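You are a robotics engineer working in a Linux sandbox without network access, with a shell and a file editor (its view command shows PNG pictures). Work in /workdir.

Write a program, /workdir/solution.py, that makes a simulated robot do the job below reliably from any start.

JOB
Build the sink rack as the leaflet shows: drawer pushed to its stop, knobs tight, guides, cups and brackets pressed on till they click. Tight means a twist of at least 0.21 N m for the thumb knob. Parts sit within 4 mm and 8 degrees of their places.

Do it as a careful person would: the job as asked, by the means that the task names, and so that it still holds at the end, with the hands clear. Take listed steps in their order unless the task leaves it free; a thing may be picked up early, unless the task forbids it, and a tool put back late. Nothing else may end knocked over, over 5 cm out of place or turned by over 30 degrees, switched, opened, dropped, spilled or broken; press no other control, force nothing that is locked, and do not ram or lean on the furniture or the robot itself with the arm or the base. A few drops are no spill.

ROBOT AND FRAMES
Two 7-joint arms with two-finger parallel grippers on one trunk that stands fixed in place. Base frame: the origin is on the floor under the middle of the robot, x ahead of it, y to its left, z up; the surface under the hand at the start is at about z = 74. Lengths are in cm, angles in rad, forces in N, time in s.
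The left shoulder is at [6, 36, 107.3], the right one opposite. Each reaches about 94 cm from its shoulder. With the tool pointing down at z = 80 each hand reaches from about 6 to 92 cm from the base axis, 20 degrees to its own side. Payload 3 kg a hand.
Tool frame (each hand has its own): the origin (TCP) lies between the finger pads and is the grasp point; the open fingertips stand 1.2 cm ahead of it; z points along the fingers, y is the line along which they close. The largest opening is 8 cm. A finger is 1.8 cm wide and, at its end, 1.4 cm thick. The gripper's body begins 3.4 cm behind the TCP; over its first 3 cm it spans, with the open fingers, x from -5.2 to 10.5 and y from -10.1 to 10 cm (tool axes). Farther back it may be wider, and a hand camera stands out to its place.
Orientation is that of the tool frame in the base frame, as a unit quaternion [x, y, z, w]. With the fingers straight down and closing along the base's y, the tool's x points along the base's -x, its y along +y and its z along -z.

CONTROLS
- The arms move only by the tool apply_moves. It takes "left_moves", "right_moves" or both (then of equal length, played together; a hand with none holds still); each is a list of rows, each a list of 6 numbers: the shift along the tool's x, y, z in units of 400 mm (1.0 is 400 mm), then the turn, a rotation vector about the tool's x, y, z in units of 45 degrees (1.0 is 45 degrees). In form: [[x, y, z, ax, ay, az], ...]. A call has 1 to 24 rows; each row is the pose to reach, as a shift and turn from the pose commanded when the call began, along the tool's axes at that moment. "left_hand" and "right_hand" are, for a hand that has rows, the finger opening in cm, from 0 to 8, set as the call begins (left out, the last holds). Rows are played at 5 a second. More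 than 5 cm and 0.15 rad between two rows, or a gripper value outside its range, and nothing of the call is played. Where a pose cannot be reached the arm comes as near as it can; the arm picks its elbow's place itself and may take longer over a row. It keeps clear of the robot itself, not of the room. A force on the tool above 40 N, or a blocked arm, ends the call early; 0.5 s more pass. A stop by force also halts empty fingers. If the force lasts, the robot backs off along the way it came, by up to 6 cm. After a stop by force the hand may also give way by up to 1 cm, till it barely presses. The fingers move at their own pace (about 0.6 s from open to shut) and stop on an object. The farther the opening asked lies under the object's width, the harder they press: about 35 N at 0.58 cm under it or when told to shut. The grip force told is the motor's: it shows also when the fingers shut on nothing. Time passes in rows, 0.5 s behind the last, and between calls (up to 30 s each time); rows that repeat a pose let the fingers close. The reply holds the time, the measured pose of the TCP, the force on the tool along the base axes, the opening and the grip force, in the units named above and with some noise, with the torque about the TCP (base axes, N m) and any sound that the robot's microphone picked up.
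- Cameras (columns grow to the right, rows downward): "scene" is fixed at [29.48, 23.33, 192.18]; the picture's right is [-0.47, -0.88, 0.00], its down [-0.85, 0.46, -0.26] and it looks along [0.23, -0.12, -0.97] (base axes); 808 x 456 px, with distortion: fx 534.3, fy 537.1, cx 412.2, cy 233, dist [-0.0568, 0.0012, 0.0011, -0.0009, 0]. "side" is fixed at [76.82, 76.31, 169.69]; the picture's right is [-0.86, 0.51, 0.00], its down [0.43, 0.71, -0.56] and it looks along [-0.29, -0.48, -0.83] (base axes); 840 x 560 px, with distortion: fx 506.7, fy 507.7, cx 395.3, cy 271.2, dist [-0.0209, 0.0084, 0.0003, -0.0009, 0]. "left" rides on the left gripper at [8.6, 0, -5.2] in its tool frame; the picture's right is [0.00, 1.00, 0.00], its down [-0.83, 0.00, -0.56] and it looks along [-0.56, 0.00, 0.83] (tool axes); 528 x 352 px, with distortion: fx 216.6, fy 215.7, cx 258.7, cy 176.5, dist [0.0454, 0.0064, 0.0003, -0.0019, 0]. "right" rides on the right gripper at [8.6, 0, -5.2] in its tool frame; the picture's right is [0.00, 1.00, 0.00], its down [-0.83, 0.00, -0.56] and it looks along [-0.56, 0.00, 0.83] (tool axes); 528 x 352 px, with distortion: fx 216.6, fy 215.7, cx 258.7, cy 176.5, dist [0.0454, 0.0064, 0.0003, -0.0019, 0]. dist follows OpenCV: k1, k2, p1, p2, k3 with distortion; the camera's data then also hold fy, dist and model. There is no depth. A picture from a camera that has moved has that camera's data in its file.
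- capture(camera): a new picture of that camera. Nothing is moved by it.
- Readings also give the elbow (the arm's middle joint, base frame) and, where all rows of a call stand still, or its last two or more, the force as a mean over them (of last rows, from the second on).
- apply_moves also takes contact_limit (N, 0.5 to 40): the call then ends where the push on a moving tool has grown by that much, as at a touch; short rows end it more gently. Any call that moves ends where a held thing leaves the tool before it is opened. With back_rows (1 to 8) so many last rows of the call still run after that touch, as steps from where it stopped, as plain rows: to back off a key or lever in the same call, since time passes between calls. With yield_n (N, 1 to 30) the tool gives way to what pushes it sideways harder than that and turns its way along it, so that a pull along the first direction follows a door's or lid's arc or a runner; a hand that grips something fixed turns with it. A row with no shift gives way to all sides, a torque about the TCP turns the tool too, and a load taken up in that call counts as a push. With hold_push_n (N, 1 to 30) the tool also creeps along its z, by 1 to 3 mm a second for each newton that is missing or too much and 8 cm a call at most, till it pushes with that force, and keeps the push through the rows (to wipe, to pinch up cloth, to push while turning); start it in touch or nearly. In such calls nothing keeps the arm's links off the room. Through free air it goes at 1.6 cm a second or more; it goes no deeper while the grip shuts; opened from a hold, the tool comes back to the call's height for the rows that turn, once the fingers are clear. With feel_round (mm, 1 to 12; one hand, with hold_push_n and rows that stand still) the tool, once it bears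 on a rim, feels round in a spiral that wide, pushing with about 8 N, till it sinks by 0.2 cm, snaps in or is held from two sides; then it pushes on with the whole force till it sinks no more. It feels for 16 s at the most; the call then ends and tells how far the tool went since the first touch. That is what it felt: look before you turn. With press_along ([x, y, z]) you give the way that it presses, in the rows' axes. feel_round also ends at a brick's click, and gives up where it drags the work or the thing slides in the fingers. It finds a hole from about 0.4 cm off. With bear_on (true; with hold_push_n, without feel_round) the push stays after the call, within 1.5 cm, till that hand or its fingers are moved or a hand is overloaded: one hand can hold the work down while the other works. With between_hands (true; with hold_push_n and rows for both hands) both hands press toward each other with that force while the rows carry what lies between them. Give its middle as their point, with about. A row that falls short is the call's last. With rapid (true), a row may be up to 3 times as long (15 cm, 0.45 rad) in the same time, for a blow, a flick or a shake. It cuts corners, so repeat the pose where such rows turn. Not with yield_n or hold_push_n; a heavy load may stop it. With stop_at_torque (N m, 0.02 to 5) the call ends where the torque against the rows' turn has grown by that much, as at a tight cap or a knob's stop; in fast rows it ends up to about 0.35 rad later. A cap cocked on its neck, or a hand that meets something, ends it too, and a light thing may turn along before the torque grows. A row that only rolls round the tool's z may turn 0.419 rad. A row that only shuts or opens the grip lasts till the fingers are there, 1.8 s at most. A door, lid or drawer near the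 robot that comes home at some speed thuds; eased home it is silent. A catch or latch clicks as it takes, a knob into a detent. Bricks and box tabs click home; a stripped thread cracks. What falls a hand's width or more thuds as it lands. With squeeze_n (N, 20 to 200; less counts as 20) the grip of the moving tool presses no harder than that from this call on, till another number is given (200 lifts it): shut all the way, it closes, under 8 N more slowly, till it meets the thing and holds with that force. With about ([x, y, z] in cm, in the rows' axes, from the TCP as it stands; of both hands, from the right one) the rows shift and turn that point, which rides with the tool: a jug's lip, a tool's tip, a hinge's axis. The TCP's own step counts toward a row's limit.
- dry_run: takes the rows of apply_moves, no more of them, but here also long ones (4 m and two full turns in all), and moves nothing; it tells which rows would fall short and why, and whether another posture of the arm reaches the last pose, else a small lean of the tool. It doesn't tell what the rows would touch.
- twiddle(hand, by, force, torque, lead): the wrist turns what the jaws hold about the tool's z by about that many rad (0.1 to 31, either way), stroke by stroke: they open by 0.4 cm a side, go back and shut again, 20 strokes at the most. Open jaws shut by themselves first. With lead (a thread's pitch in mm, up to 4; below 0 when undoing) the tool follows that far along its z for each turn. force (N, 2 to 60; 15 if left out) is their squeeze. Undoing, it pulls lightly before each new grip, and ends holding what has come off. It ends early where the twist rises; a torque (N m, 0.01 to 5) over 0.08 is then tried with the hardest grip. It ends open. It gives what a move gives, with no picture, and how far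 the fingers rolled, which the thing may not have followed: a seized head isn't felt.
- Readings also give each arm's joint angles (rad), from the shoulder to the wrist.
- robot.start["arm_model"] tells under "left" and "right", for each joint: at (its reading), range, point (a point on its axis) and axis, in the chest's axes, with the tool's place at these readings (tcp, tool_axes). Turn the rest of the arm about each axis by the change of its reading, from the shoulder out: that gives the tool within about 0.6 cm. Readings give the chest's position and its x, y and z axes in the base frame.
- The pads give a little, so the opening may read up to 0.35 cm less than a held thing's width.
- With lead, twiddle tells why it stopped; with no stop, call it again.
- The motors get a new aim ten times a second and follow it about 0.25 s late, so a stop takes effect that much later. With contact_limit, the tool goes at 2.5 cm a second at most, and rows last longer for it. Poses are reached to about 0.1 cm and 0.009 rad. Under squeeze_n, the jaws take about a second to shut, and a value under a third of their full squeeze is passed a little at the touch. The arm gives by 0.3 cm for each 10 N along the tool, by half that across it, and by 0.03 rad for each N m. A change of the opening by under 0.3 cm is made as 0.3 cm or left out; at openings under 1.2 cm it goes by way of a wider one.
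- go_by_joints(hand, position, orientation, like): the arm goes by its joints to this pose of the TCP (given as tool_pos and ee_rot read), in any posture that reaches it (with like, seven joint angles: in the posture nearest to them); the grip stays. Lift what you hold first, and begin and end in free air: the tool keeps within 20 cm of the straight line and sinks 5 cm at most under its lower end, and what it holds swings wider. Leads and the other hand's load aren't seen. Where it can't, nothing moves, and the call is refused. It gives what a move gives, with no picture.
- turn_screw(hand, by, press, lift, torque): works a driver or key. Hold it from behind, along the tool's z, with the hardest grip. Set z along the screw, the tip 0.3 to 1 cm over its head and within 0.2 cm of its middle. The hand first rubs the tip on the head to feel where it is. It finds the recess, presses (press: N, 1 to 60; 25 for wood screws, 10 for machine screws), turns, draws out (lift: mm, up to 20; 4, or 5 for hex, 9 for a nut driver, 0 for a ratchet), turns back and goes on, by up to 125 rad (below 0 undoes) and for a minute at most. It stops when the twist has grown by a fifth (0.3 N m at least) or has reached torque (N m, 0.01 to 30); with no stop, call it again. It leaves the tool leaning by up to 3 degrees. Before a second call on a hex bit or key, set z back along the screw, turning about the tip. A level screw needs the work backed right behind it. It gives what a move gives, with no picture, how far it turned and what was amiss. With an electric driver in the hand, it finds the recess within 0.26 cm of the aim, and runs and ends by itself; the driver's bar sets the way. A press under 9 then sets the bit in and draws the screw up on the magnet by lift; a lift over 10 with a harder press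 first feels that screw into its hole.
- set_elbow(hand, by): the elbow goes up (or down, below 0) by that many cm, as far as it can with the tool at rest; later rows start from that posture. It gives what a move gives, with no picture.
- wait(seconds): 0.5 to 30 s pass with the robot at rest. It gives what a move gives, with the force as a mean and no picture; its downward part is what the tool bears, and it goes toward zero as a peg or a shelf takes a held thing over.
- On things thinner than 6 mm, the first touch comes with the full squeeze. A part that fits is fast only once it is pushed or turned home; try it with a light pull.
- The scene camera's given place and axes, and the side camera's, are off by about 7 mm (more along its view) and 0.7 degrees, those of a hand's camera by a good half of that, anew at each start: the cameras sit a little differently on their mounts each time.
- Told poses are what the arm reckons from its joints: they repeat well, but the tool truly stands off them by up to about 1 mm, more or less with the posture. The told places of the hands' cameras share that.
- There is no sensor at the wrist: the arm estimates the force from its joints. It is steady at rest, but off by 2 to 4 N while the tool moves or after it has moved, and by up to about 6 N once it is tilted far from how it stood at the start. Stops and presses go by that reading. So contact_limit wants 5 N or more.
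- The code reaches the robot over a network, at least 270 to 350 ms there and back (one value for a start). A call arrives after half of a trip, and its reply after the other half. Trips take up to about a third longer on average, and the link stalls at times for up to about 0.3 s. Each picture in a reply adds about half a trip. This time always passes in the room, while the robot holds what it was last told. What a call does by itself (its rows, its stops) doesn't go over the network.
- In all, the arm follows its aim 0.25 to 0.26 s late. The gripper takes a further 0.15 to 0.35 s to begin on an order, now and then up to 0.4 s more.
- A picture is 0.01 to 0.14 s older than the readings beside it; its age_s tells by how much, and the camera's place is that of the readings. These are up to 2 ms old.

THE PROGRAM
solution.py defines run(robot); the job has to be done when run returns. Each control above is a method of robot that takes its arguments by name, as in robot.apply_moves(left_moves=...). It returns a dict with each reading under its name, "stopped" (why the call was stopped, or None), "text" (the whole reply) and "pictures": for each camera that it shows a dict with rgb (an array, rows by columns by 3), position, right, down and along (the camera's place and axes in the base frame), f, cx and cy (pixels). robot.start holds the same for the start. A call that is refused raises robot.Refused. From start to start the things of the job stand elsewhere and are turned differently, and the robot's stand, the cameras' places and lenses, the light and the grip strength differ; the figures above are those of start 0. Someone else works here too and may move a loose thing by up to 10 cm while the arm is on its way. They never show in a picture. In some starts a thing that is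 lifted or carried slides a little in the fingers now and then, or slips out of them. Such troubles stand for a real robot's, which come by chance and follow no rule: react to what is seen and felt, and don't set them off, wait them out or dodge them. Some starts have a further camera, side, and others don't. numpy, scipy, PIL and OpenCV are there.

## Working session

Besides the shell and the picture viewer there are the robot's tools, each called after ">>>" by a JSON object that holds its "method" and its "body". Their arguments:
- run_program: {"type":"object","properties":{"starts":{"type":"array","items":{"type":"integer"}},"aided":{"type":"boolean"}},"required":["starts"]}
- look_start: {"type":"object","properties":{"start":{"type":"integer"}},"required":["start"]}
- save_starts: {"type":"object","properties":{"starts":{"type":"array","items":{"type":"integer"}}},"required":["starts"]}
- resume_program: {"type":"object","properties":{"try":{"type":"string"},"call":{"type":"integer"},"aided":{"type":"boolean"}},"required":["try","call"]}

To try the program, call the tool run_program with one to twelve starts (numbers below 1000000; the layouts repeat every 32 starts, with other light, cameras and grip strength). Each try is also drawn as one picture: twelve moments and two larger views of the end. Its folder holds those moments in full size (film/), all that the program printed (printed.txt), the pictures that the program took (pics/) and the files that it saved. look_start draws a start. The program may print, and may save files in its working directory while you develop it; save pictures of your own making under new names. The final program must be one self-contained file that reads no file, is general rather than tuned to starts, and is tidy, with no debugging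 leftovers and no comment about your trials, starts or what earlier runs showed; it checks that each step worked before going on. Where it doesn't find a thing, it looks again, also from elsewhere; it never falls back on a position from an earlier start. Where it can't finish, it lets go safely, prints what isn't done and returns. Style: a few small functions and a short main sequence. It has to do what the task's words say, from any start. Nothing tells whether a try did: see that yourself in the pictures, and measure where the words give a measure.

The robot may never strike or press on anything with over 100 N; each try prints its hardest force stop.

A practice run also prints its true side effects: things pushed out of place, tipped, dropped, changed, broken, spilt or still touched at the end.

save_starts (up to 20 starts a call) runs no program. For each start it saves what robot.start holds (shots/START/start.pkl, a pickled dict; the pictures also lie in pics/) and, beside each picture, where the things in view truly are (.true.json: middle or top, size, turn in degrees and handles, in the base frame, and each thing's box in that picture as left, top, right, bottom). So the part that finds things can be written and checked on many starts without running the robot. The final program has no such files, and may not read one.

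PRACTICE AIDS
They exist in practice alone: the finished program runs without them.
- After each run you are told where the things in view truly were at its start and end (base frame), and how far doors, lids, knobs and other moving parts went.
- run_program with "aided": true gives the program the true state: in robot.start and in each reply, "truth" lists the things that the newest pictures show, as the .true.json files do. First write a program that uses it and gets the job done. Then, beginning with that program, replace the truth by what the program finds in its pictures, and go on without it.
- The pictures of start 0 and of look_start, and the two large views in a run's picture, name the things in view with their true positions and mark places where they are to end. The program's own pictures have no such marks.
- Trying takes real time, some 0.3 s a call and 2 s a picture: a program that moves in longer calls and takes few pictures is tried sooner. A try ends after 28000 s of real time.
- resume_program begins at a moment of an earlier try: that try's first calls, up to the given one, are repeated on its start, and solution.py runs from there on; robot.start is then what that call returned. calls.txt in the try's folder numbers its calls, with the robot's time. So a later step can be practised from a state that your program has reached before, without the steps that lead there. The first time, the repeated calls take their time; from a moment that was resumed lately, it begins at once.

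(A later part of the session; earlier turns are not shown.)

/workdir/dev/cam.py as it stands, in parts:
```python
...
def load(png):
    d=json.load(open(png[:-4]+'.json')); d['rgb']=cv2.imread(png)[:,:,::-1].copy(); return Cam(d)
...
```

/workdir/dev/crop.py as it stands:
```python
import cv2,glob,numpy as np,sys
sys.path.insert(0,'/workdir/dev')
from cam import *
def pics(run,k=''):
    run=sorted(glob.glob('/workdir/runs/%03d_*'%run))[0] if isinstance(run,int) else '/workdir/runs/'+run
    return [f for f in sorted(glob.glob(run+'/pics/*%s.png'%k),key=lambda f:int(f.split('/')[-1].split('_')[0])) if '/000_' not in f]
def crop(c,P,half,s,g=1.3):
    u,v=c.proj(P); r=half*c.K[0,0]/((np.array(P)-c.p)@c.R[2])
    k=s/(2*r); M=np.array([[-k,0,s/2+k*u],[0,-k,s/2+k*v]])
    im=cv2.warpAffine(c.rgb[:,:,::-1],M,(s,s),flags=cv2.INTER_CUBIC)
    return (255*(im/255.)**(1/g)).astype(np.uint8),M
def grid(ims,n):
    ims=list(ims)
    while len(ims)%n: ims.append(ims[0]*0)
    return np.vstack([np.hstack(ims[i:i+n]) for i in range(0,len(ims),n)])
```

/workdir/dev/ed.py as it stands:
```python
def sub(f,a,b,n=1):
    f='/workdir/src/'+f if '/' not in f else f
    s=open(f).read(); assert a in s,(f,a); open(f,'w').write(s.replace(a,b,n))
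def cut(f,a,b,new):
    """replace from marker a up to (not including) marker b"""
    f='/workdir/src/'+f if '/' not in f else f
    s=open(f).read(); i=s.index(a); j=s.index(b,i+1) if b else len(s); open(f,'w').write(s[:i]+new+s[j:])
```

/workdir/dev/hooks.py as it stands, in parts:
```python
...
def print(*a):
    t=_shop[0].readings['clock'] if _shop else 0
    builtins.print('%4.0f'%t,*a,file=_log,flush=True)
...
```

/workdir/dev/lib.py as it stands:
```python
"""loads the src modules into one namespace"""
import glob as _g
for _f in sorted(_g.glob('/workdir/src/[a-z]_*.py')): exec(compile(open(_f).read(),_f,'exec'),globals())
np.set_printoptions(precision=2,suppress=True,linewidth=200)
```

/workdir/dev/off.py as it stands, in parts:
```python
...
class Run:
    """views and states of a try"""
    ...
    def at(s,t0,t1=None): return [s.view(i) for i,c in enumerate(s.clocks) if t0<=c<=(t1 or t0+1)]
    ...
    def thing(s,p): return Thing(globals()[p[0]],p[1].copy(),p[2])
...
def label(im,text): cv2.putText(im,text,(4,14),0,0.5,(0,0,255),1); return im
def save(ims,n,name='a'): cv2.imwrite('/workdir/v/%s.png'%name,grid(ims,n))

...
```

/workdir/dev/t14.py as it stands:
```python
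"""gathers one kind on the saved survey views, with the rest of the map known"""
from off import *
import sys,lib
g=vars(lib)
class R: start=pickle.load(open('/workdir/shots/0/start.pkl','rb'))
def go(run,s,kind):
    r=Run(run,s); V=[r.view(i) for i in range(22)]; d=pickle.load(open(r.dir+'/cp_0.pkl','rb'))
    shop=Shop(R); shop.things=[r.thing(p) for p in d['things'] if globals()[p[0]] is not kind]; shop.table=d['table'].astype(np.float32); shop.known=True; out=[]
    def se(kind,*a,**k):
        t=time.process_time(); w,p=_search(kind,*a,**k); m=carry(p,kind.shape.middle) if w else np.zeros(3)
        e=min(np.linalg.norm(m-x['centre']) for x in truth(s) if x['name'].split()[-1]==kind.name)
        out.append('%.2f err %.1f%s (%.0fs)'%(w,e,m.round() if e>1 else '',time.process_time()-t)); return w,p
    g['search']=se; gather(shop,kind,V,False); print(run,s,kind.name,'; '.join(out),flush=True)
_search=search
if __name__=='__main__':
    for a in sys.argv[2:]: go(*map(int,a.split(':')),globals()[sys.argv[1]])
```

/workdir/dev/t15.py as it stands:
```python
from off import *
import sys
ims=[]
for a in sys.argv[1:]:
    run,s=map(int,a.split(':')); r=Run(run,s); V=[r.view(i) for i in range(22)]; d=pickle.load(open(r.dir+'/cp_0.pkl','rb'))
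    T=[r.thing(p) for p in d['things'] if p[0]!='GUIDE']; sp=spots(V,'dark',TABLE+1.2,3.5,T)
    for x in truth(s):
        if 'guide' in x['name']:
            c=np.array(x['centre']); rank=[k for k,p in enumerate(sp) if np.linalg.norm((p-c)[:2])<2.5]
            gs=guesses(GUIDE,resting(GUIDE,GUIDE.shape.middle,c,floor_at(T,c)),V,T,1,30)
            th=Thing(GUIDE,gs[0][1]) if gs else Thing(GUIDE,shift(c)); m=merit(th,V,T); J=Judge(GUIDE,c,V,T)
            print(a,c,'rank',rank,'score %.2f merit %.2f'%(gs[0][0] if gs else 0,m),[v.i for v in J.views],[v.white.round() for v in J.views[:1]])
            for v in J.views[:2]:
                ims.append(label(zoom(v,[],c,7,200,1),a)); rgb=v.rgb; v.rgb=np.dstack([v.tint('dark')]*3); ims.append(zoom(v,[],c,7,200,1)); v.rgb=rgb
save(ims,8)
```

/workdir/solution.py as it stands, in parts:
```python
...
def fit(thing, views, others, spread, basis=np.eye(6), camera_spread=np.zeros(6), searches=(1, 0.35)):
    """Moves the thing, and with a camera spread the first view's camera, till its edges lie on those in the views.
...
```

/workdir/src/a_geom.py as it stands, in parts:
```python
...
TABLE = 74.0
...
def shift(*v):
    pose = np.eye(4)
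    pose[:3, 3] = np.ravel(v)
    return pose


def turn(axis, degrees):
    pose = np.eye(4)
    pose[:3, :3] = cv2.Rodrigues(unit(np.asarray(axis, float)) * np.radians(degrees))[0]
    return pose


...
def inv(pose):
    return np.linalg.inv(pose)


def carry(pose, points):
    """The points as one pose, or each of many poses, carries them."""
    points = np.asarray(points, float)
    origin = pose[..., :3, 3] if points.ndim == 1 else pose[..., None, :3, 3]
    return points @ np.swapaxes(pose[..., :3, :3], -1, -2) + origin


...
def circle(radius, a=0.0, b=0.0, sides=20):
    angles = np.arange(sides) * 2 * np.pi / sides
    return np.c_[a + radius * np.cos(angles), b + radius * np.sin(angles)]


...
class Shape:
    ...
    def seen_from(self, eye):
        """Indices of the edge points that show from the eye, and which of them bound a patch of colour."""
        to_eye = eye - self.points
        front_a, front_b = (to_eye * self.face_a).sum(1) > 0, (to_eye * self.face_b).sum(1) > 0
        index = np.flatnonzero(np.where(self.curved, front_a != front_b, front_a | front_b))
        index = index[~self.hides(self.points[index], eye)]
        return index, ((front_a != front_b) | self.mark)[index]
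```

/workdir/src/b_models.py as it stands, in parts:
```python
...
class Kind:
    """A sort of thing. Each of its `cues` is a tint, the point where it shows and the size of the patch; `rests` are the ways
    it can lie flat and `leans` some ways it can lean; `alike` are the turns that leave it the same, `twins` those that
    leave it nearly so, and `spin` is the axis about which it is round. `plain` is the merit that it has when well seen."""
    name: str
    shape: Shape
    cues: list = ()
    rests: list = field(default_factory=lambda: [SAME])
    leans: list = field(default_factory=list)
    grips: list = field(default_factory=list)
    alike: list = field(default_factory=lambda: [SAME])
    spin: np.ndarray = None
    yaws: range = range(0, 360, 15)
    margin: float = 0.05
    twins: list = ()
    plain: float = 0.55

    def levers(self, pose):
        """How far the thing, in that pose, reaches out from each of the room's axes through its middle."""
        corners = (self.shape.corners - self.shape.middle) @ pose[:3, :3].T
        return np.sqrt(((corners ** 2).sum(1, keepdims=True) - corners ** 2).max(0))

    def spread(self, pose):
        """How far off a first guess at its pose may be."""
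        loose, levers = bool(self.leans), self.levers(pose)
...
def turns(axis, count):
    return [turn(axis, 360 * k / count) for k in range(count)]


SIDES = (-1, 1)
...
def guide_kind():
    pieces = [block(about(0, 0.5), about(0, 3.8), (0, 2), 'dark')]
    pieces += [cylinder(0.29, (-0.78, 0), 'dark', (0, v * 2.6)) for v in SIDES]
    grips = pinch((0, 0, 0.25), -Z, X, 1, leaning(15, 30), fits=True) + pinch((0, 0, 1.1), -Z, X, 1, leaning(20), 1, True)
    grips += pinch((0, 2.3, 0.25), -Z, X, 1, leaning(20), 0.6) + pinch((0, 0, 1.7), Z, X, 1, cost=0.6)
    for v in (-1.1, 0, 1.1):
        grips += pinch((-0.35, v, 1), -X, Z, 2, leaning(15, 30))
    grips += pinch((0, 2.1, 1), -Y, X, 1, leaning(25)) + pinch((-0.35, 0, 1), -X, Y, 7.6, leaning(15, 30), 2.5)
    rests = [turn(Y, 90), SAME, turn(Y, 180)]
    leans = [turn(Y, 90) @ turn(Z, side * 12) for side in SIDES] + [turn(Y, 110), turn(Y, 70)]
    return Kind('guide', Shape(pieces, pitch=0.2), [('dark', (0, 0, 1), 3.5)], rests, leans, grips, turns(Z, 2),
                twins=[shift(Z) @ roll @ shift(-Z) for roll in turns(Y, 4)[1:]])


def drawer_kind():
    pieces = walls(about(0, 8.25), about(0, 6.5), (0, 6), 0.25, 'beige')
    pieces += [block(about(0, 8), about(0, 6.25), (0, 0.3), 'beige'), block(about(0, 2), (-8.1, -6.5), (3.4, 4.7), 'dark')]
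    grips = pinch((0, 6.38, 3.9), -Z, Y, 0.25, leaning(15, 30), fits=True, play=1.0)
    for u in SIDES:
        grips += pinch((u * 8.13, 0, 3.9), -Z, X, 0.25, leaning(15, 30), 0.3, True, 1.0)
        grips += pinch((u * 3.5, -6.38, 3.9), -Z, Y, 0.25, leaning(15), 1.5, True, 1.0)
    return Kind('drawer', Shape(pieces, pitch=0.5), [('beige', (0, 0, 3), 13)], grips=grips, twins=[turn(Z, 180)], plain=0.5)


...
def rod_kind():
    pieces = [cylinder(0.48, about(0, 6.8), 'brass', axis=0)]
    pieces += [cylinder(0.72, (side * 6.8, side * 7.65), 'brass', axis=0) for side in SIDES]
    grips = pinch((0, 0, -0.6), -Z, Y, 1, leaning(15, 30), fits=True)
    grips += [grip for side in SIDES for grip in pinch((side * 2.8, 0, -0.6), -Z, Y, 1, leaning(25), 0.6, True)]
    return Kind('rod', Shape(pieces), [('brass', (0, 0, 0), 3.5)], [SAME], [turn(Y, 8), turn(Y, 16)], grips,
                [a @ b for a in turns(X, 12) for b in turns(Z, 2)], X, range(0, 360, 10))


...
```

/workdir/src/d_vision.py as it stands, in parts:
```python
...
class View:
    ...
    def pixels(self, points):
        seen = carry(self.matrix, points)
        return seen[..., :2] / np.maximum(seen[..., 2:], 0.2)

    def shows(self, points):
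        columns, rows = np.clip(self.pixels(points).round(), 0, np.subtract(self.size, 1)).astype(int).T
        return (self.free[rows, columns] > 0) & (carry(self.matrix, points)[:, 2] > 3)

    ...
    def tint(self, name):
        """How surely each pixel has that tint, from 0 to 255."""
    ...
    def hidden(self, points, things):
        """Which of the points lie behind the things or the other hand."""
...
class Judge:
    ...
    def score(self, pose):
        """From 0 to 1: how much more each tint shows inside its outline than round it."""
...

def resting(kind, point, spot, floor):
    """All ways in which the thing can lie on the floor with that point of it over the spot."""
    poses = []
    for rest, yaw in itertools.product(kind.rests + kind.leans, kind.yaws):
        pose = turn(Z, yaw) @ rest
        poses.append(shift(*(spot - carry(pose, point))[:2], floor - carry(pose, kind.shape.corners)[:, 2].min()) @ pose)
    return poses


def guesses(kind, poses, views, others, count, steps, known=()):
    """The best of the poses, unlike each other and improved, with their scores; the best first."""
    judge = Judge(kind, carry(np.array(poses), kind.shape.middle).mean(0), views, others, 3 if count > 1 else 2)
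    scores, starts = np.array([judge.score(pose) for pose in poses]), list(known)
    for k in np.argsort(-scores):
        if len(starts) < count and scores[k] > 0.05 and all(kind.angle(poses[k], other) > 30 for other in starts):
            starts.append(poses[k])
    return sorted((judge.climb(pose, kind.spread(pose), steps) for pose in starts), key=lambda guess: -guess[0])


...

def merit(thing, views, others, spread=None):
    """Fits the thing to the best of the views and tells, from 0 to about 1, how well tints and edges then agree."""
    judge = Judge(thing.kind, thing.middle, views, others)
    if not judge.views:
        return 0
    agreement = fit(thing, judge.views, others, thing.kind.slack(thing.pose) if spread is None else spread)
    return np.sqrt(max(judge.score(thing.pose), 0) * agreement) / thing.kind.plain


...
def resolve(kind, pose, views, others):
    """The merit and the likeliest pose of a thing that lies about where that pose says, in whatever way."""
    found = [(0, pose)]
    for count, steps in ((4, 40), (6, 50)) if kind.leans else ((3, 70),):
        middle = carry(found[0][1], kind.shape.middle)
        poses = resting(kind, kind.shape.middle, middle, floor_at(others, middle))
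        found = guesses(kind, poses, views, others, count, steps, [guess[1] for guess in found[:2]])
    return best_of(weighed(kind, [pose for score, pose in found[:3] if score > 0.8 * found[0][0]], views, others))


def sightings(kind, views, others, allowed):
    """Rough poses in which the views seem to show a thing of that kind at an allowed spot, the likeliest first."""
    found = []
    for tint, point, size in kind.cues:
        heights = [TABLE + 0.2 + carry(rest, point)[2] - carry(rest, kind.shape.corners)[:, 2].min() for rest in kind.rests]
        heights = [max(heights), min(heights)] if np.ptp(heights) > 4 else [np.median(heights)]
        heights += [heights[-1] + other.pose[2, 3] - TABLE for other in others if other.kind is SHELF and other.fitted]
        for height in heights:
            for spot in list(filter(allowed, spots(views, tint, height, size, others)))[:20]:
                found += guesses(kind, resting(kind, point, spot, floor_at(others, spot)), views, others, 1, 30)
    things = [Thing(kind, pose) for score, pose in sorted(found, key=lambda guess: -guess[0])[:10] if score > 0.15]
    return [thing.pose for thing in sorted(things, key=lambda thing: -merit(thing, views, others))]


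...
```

View /workdir/v/a.png

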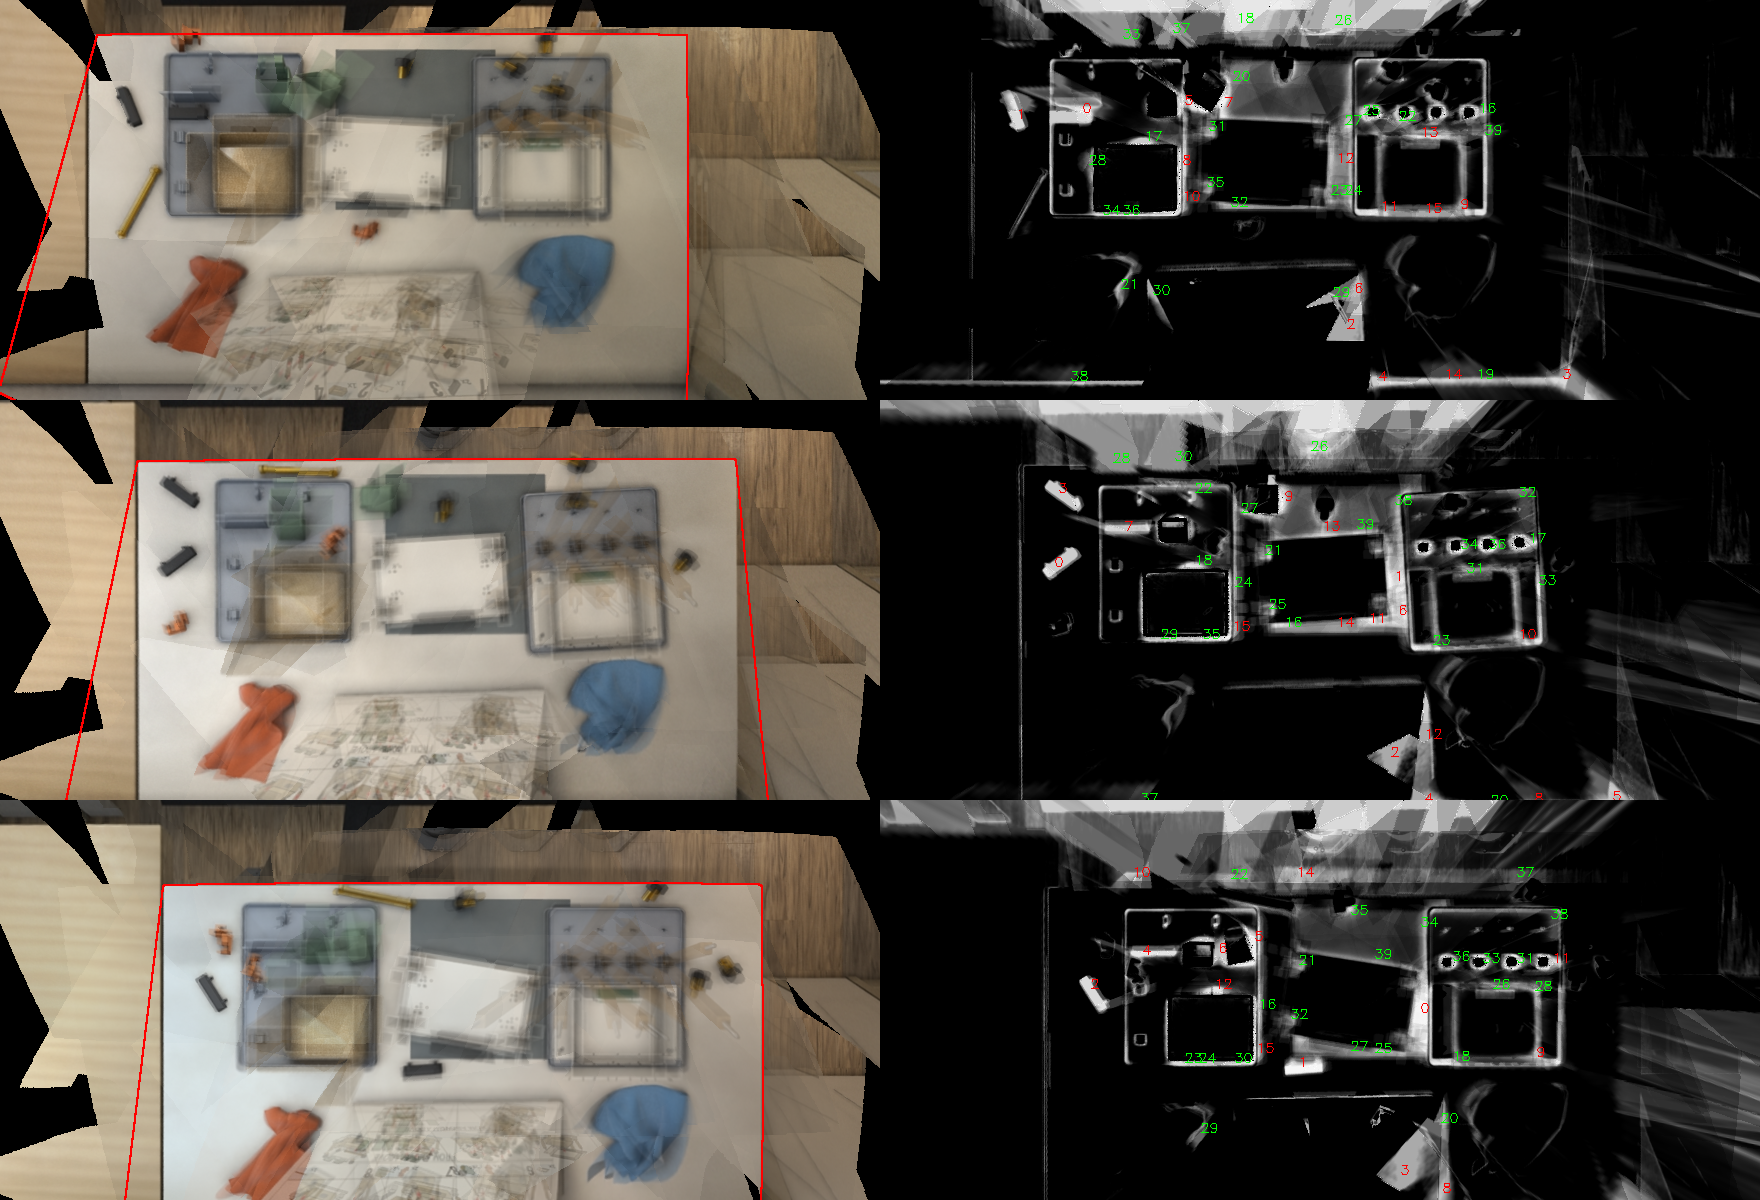

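```bash
cd /workdir/dev; python - <<'E'
from ed import *
sub('b_models.py',"[('dark', (0, 0, 1), 3.5)], rests, leans, grips, turns(Z, 2),\n                twins=[shift(Z) @ roll @ shift(-Z) for roll in turns(Y, 4)[1:]])",
 "[('dark', [(0, 0, 1), (0, 2.4, 1)], 3.5)], rests, leans, grips, turns(Z, 2),\n                twins=[shift(Z) @ roll @ shift(-Z) for roll in turns(Y, 4)[1:]], telltales=[(0, v * 2.6, -0.45) for v in SIDES], plain=0.63)")
sub('b_models.py',"[('brass', (0, 0, 0), 3.5)]","[('brass', [(0, 0, 0), (3, 0, 0), (6, 0, 0)], 3.5)]")
sub('b_models.py',"twins=[turn(Z, 180)], plain=0.5)","twins=[turn(Z, 180)],\n                telltales=[(u, -7.6, 4.05) for u in SIDES], plain=0.5)")
sub('b_models.py',"    twins: list = ()\n","    twins: list = ()\n    telltales: list = ()\n")
cut('b_models.py','    """A sort of thing.','    name: str','''    """A sort of thing. Each of its `cues` is a tint, the points where it may show best and the size of the patch; `rests` are
    the ways it can lie flat and `leans` some ways it can lean; `alike` are the turns that leave it the same, `twins` those
    that leave it nearly so but for some dark `telltales`, and `spin` is the axis about which it is round. `plain` is the merit
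    that it has when well seen."""
''')
cut('d_vision.py',"def resting(","def guesses(",'''def resting(kind, ways, points, spot, floor):
    """The poses in which the thing lies in one of the ways on the floor, with one of those points of it over the spot."""
    poses = []
    for way, yaw, point in itertools.product(ways, kind.yaws, np.atleast_2d(points)):
        pose = turn(Z, yaw) @ way
        poses.append(shift(*(spot - carry(pose, point))[:2], floor - carry(pose, kind.shape.corners)[:, 2].min()) @ pose)
    return poses


''')
sub('d_vision.py',"resting(kind, kind.shape.middle, middle,","resting(kind, kind.rests + kind.leans, kind.shape.middle, middle,")
sub('d_vision.py',"for tint, point, size in kind.cues:\n        heights = [TABLE + 0.2 + carry(rest, point)[2] -","for tint, points, size in kind.cues:\n        heights = [TABLE + 0.2 + carry(rest, points)[..., 2].mean() -")
sub('d_vision.py',"resting(kind, point, spot, floor_at","resting(kind, kind.rests, points, spot, floor_at")
sub('d_vision.py',"""def merit(thing, views, others, spread=None):""",'''def telling(thing, views, others):
    """From 0.5 to 1: how far the views agree that it is dark where the thing has its telltales."""
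    points, darkness = carry(thing.pose, np.reshape(thing.kind.telltales, (-1, 3))), [1]
    for view in views if len(points) else ():
        columns, rows = view.pixels(points[view.shows(points) & ~view.hidden(points, others)]).round().astype(int).T
        darkness.extend(cv2.dilate(view.tint('dark'), np.ones((3, 3)))[rows, columns] / 255)
    return 0.5 + 0.5 * np.mean(darkness) ** 2


def merit(thing, views, others, spread=None):''')
sub('d_vision.py',"return np.sqrt(max(judge.score(thing.pose), 0) * agreement) / thing.kind.plain","return np.sqrt(max(judge.score(thing.pose), 0) * agreement) * telling(thing, judge.views, others) / thing.kind.plain")
E
sed -i 's/resting(GUIDE,GUIDE.shape.middle/resting(GUIDE,GUIDE.rests,GUIDE.shape.middle/' t15.py
(python t14.py GUIDE 17:4 17:7 17:9 17:12 17:14 15:1 15:3 15:5 > /tmp/a.txt 2>&1 &  python t14.py GUIDE 17:18 17:22 17:23 15:8 15:11 15:17 > /tmp/b.txt 2>&1; python t14.py ROD 17:9 17:23 17:7 17:12 17:22 >> /tmp/b.txt 2>&1; wait); cat /tmp/a.txt /tmp/b.txt; cat dims.py; sed -n 1,108p devfit.py
```

```text
17 4 guide 1.05 err 0.1 (12s); 1.05 err 0.1 (9s)
17 7 guide 1.09 err 0.1 (10s); 1.11 err 0.1 (10s)
17 9 guide 0.91 err 0.2 (11s); 0.94 err 0.3 (13s)
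17 12 guide 1.06 err 0.1 (10s); 0.38 err 75.3[65. 31. 76.] (11s)
17 14 guide 1.03 err 0.1 (11s); 1.01 err 0.1 (14s)
15 1 guide 0.98 err 0.2 (9s); 0.89 err 0.2 (9s)
15 3 guide 0.95 err 0.3 (8s); 0.95 err 0.3 (7s)
15 5 guide 0.91 err 0.2 (13s); 0.79 err 0.2 (10s)
17 18 guide 0.65 err 0.4 (15s); 0.49 err 37.6[65. 30. 76.] (12s)
17 22 guide 1.18 err 0.1 (11s); 1.00 err 0.1 (11s)
17 23 guide 0.92 err 0.1 (11s); 1.05 err 0.0 (9s)
15 8 guide 0.87 err 0.1 (10s); 0.69 err 0.6 (12s)
15 11 guide 1.08 err 0.1 (11s); 0.77 err 0.6 (12s)
15 17 guide 1.02 err 0.1 (10s); 0.49 err 10.2[ 81. -13.  76.] (13s)
17 9 rod 0.88 err 0.2 (4s)
17 23 rod 1.00 err 0.5 (2s)
17 7 rod 1.03 err 0.0 (3s)
17 12 rod 0.62 err 0.6 (3s)
17 22 rod 0.97 err 0.1 (3s)
from off import *
def quality(thing,views,others,only=None):
    tot=0
    for v in views:
        s,m=edge_samples(thing,v,others,3)
        if len(s): tot+=nearest_edges(s)[1].sum()
    return tot
def resid(thing,views,others,sel):
    pass
"""offline bundle with dimensions"""
import sys; sys.path.insert(0,'/workdir/src'); sys.path.insert(0,'/workdir/dev')
from old_geom import *
import json,glob
from crop import pics,grid
class V:
    def __init__(s,png):
        d=json.load(open(png[:-4]+'.json')); s.name=png; s.arm='left' if 'left' in png else 'right'
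        s.rgb=cv2.imread(png)[:,:,::-1].copy(); s.img=cv2.GaussianBlur(s.rgb.astype(np.float32),(0,0),0.6)
        R=np.array([d['right'],d['down'],d['along']]).T; u,_,vt=np.linalg.svd(R)
        s.told=shift(d['position']); s.told[:3,:3]=u@vt; s.fix=np.eye(4); s.own=np.eye(4)
        s.f=np.array([d['f'],d['fy']]); s.c=np.array([d['cx'],d['cy']]); s.D=d['dist']
    @property
    def pose(s): return s.told@s.fix@s.own
    def pix(s,q):
        n=q[:,:2]/q[:,2:]; r=(n**2).sum(1,keepdims=True); k1,k2,p1,p2,k3=s.D; x,y=n[:,:1],n[:,1:]
        return (n*(1+r*(k1+r*(k2+r*k3)))+np.c_[2*p1*x*y+p2*(r+2*x*x),p1*(r+2*y*y)+2*p2*x*y])*s.f+s.c
    def proj(s,P): return s.pix(carry(inv(s.pose),np.reshape(P,(-1,3))))
    def ray(s,uv):
        K=np.array([[s.f[0],0,s.c[0]],[0,s.f[1],s.c[1]],[0,0,1]])
        n=cv2.undistortPoints(np.array(uv,float).reshape(-1,1,2),K,np.array(s.D,float)).reshape(-1,2)
        return unit(np.c_[n,np.ones(len(n))]@s.pose[:3,:3].T)
    def onz(s,uv,z):
        d=s.ray(uv); p=s.pose[:3,3]; return p+d*((z-p[2])/d[:,2:])
def match(v,uv,nrm,L):
    s=np.arange(-L-1,L+1.01,0.5); tan=nrm[:,::-1]*[1,-1]
    prof=0
    for t in (-1.,0,1.):
        m=(uv[:,None]+s[None,:,None]*nrm[:,None]+t*tan[:,None]).astype(np.float32)
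        prof=prof+cv2.remap(v.img,m[...,0],m[...,1],cv2.INTER_CUBIC,borderMode=cv2.BORDER_REPLICATE)/3
    g=np.linalg.norm(prof[:,2:]-prof[:,:-2],axis=2); s=s[1:-1]
    pk=(g[:,1:-1]>=g[:,:-2])&(g[:,1:-1]>g[:,2:])
    sc=np.where(pk,g[:,1:-1]*np.exp(-0.5*(s[1:-1]/(0.6*L))**2),0); k=sc.argmax(1); i=np.arange(len(k))
    a,b,c=g[i,k],g[i,k+1],g[i,k+2]
    off=s[k+1]+0.25*(a-c)/np.minimum(a-2*b+c,-1e-6)
    st=np.where(sc[i,k]>0,b,0)
    return np.where(st>0,off,0),st
def samples(v,shape,pose,occ=()):
    eye=v.pose[:3,3]; i=shape.seen_from(carry(inv(pose),eye)); P=carry(pose,shape.points[i])
    q=carry(inv(v.pose),P); ok=q[:,2]>2
    for sh,po in occ: ok&=~sh.hides(carry(inv(po),P),carry(inv(po),eye))
    i,P,q=i[ok],P[ok],q[ok]
    uv=v.pix(q); t=v.proj(P+0.01*shape.along[i]@pose[:3,:3].T)-uv
    ok=(uv>3).all(1)&(uv<[524,348]).all(1)&(np.abs(q[:,:2]/q[:,2:])<1.5).all(1)
    if getattr(v,'mask',None) is not None:
        u=np.clip(uv.round().astype(int),0,[527,351]); ok&=~v.mask[u[:,1],u[:,0]]
    t=unit(t+1e-12); return i[ok],P[ok],uv[ok],(t[:,::-1]*[1,-1])[ok]
def finger_mask():
    m=np.zeros((352,528),np.uint8)
    cv2.fillPoly(m,[np.array([(55,352),(112,280),(118,242),(176,242),(182,305),(140,352)]),np.array([(375,352),(325,305),(330,242),(400,242),(410,285),(480,352)])],1)
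    return m>0
def bundle(items,views,Ls=(6,6,4,3,2,2,1.5,1.5),calib=True,own=None,verbose=True):
    """items: dict(make=fn(**dims)->Shape, dims={}, free=[names], pose, sig=6 prior sigmas, views=[..])"""
    arms=sorted({v.arm for v in views})
    for it in items: it.setdefault('dims',{}); it.setdefault('free',[]); it.setdefault('pose0',it['pose'].copy()); it['shape']=it['make'](**it['dims'])
    for L in Ls:
        cols={}; n=0
        for k,it in enumerate(items): cols[k]=n; n+=6
        for it in items:
            for f in it['free']:
                if (it['make'],f) not in cols: cols[it['make'],f]=n; n+=1
        for a in arms: cols[a]=n; n+=6
        for v in views: cols[v]=n; n+=6
        H=np.zeros((n,n)); b=np.zeros(n); stats=[]
        for k,it in enumerate(items):
            sh=it['shape']; dP={}
            for f in it['free']:
                s2=it['make'](**{**it['dims'],f:it['dims'][f]+0.002})
                from scipy.spatial import cKDTree
                d,j=cKDTree(np.c_[s2.points,s2.along*0.1]).query(np.c_[sh.points,sh.along*0.1])
                dP[f]=np.where(d[:,None]<0.01,(s2.points[j]-sh.points)/0.002,0)
            for v in it['views']:
                i,P,uv,nr=samples(v,sh,it['pose'],it.get('occ',()))
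                if len(i)<3: continue
                r,st=match(v,uv,nr,L); w=st**2/(st**2+12**2)/(1+(r/(0.35*L))**2)**2/0.5**2
                if 'mw' in it: w*=np.where(sh.is_mark[i],it['mw'],1)
                q=carry(inv(v.pose),P); gq=np.c_[nr*v.f/q[:,2:],-((nr*v.f*q[:,:2]).sum(1)/q[:,2]**2)]
                gw=gq@v.pose[:3,:3].T; go=gw@it['pose'][:3,:3]
                J=np.zeros((len(i),n)); J[:,cols[k]:cols[k]+6]=np.c_[gw,np.cross(P-it['pose'][:3,3],gw)]
                for f in it['free']: J[:,cols[it['make'],f]]=(go*dP[f][i]).sum(1)
                Jc=-np.c_[gq,np.cross(q,gq)]; J[:,cols[v.arm]:cols[v.arm]+6]=Jc; J[:,cols[v]:cols[v]+6]=Jc
                H+=J.T@(J*w[:,None]); b+=J.T@(w*r); stats.append(np.sqrt((w*r*r).sum()/(w.sum()+1e-9)))
            e=np.r_[it['pose'][:3,3]-it['pose0'][:3,3],twist(it['pose']@inv(it['pose0']))[3:]]; s=1/np.array(it.get('sig',[9,9,9,1,1,1]))**2
            c=cols[k]; H[c:c+6,c:c+6]+=np.diag(s); b[c:c+6]-=s*e
        for a in arms:
            c=cols[a]; s=1/np.array([.4]*3+[.008]*3)**2*(1 if calib else 1e9); H[c:c+6,c:c+6]+=np.diag(s)
            if calib: b[c:c+6]-=s*twist([v for v in views if v.arm==a][0].fix)
        for v in views:
            c=cols[v]; s=1/np.array([own or 1e-5]*3+[(own or 1e-5)/100]*3)**2; H[c:c+6,c:c+6]+=np.diag(s); b[c:c+6]-=s*twist(v.own)
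        d=np.linalg.solve(H+np.eye(n)*1,b)
        for k,it in enumerate(items):
            e=d[cols[k]:cols[k]+6]; p=it['pose'][:3,3]+e[:3]; it['pose']=untwist(e)@it['pose']; it['pose'][:3,3]=p
            if it['free']:
                it['dims']={**it['dims'],**{f:it['dims'][f]+d[cols[it['make'],f]] for f in it['free']}}; it['shape']=it['make'](**it['dims'])
        for v in views: v.fix=v.fix@untwist(d[cols[v.arm]:cols[v.arm]+6]); v.own=v.own@untwist(d[cols[v]:cols[v]+6])
    if verbose:
        print('rms',np.mean(stats).round(3))
        for a in arms: t=twist([v for v in views if v.arm==a][0].fix); print(a,t[:3].round(3),np.degrees(t[3:]).round(2))
        for it in items: print(it['make'].__name__,it['pose'][:3,3].round(2),Rotation.from_matrix(it['pose'][:3,:3]).as_euler('ZYX',degrees=True).round(2),{k:round(float(x),3) for k,x in it['dims'].items()})
def show(v,items,s=440,g=1.4,pad=1.15,focus=None,half=None,dots=True):
    it=items[0]; c=focus if focus is not None else carry(it['pose'],it['shape'].middle)
    uv0=v.proj(c)[0]; r=(half or it['shape'].radius*pad)*v.f[0]/carry(inv(v.pose),c)[2]; k=s/2/r
    M=np.array([[-k,0,s/2+k*uv0[0]],[0,-k,s/2+k*uv0[1]]]); im=cv2.warpAffine(v.rgb[:,:,::-1],M,(s,s),flags=cv2.INTER_CUBIC)
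    im=(255*(im/255.)**(1/g)).astype(np.uint8)
    for it in items if dots else ():
        i,P,uv,nr=samples(v,it['shape'],it['pose'],it.get('occ',()))
        for u in uv@M[:,:2].T+M[:,2]: cv2.circle(im,(int(u[0]*16),int(u[1]*16)),16,(255,255,0),-1,cv2.LINE_AA,4)
    return im
```

```bash
cd /workdir/dev; cat > t16.py <<'E'
from off import *
import sys
run,s=map(int,sys.argv[1].split(':')); kind=globals()[sys.argv[2]]
r=Run(run,s); d=pickle.load(open(r.dir+'/cp_0.pkl','rb')); T=[r.thing(p) for p in d['things']]; V=r.at(0,d['clock'])
tray=[t for t in T if t.kind is kind][0]; O=[t for t in T if t is not tray]
P=carry(tray.pose,kind.shape.points[::10])
V=sorted(V,key=lambda v:-(v.shows(P)/np.linalg.norm(P-v.eye,axis=1)**2).sum())[:10]
print(tray.middle); a=fit(tray,V,O,np.array([.4,.4,0,0,0,.02])); print(a,tray.middle)
ims=[]
for v in V[:int(sys.argv[3])]:
    im=cv2.resize(v.rgb[:,:,::-1],None,fx=1.7,fy=1.7,interpolation=cv2.INTER_CUBIC); im=(255*(im/255.)**(1/1.3)).astype(np.uint8)
    sh=kind.shape; i,c=sh.seen_from(carry(inv(tray.pose),v.eye)); Q=carry(tray.pose,sh.points[i]); Q=Q[v.shows(Q)&~v.hidden(Q,O)]
    for u in (v.pixels(Q)+0.5)*1.7-0.5: cv2.circle(im,(int(u[0]*16),int(u[1]*16)),14,(0,0,255),-1,cv2.LINE_AA,4)
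    ims.append(label(im,str(v.i)))
save(ims,2)
E
python t16.py 17:15 DRAWER_TRAY 4; cp ../v/a.png ../v/b.png; python t16.py 17:22 SHELF_TRAY 4
```

```text
[ 60.33 -22.83  75.58]
0.21991506947824474 [ 60.29 -23.03  75.58]
[60.19 42.93 75.  ]
0.3121215405070894 [60.26 42.83 75.  ]
```

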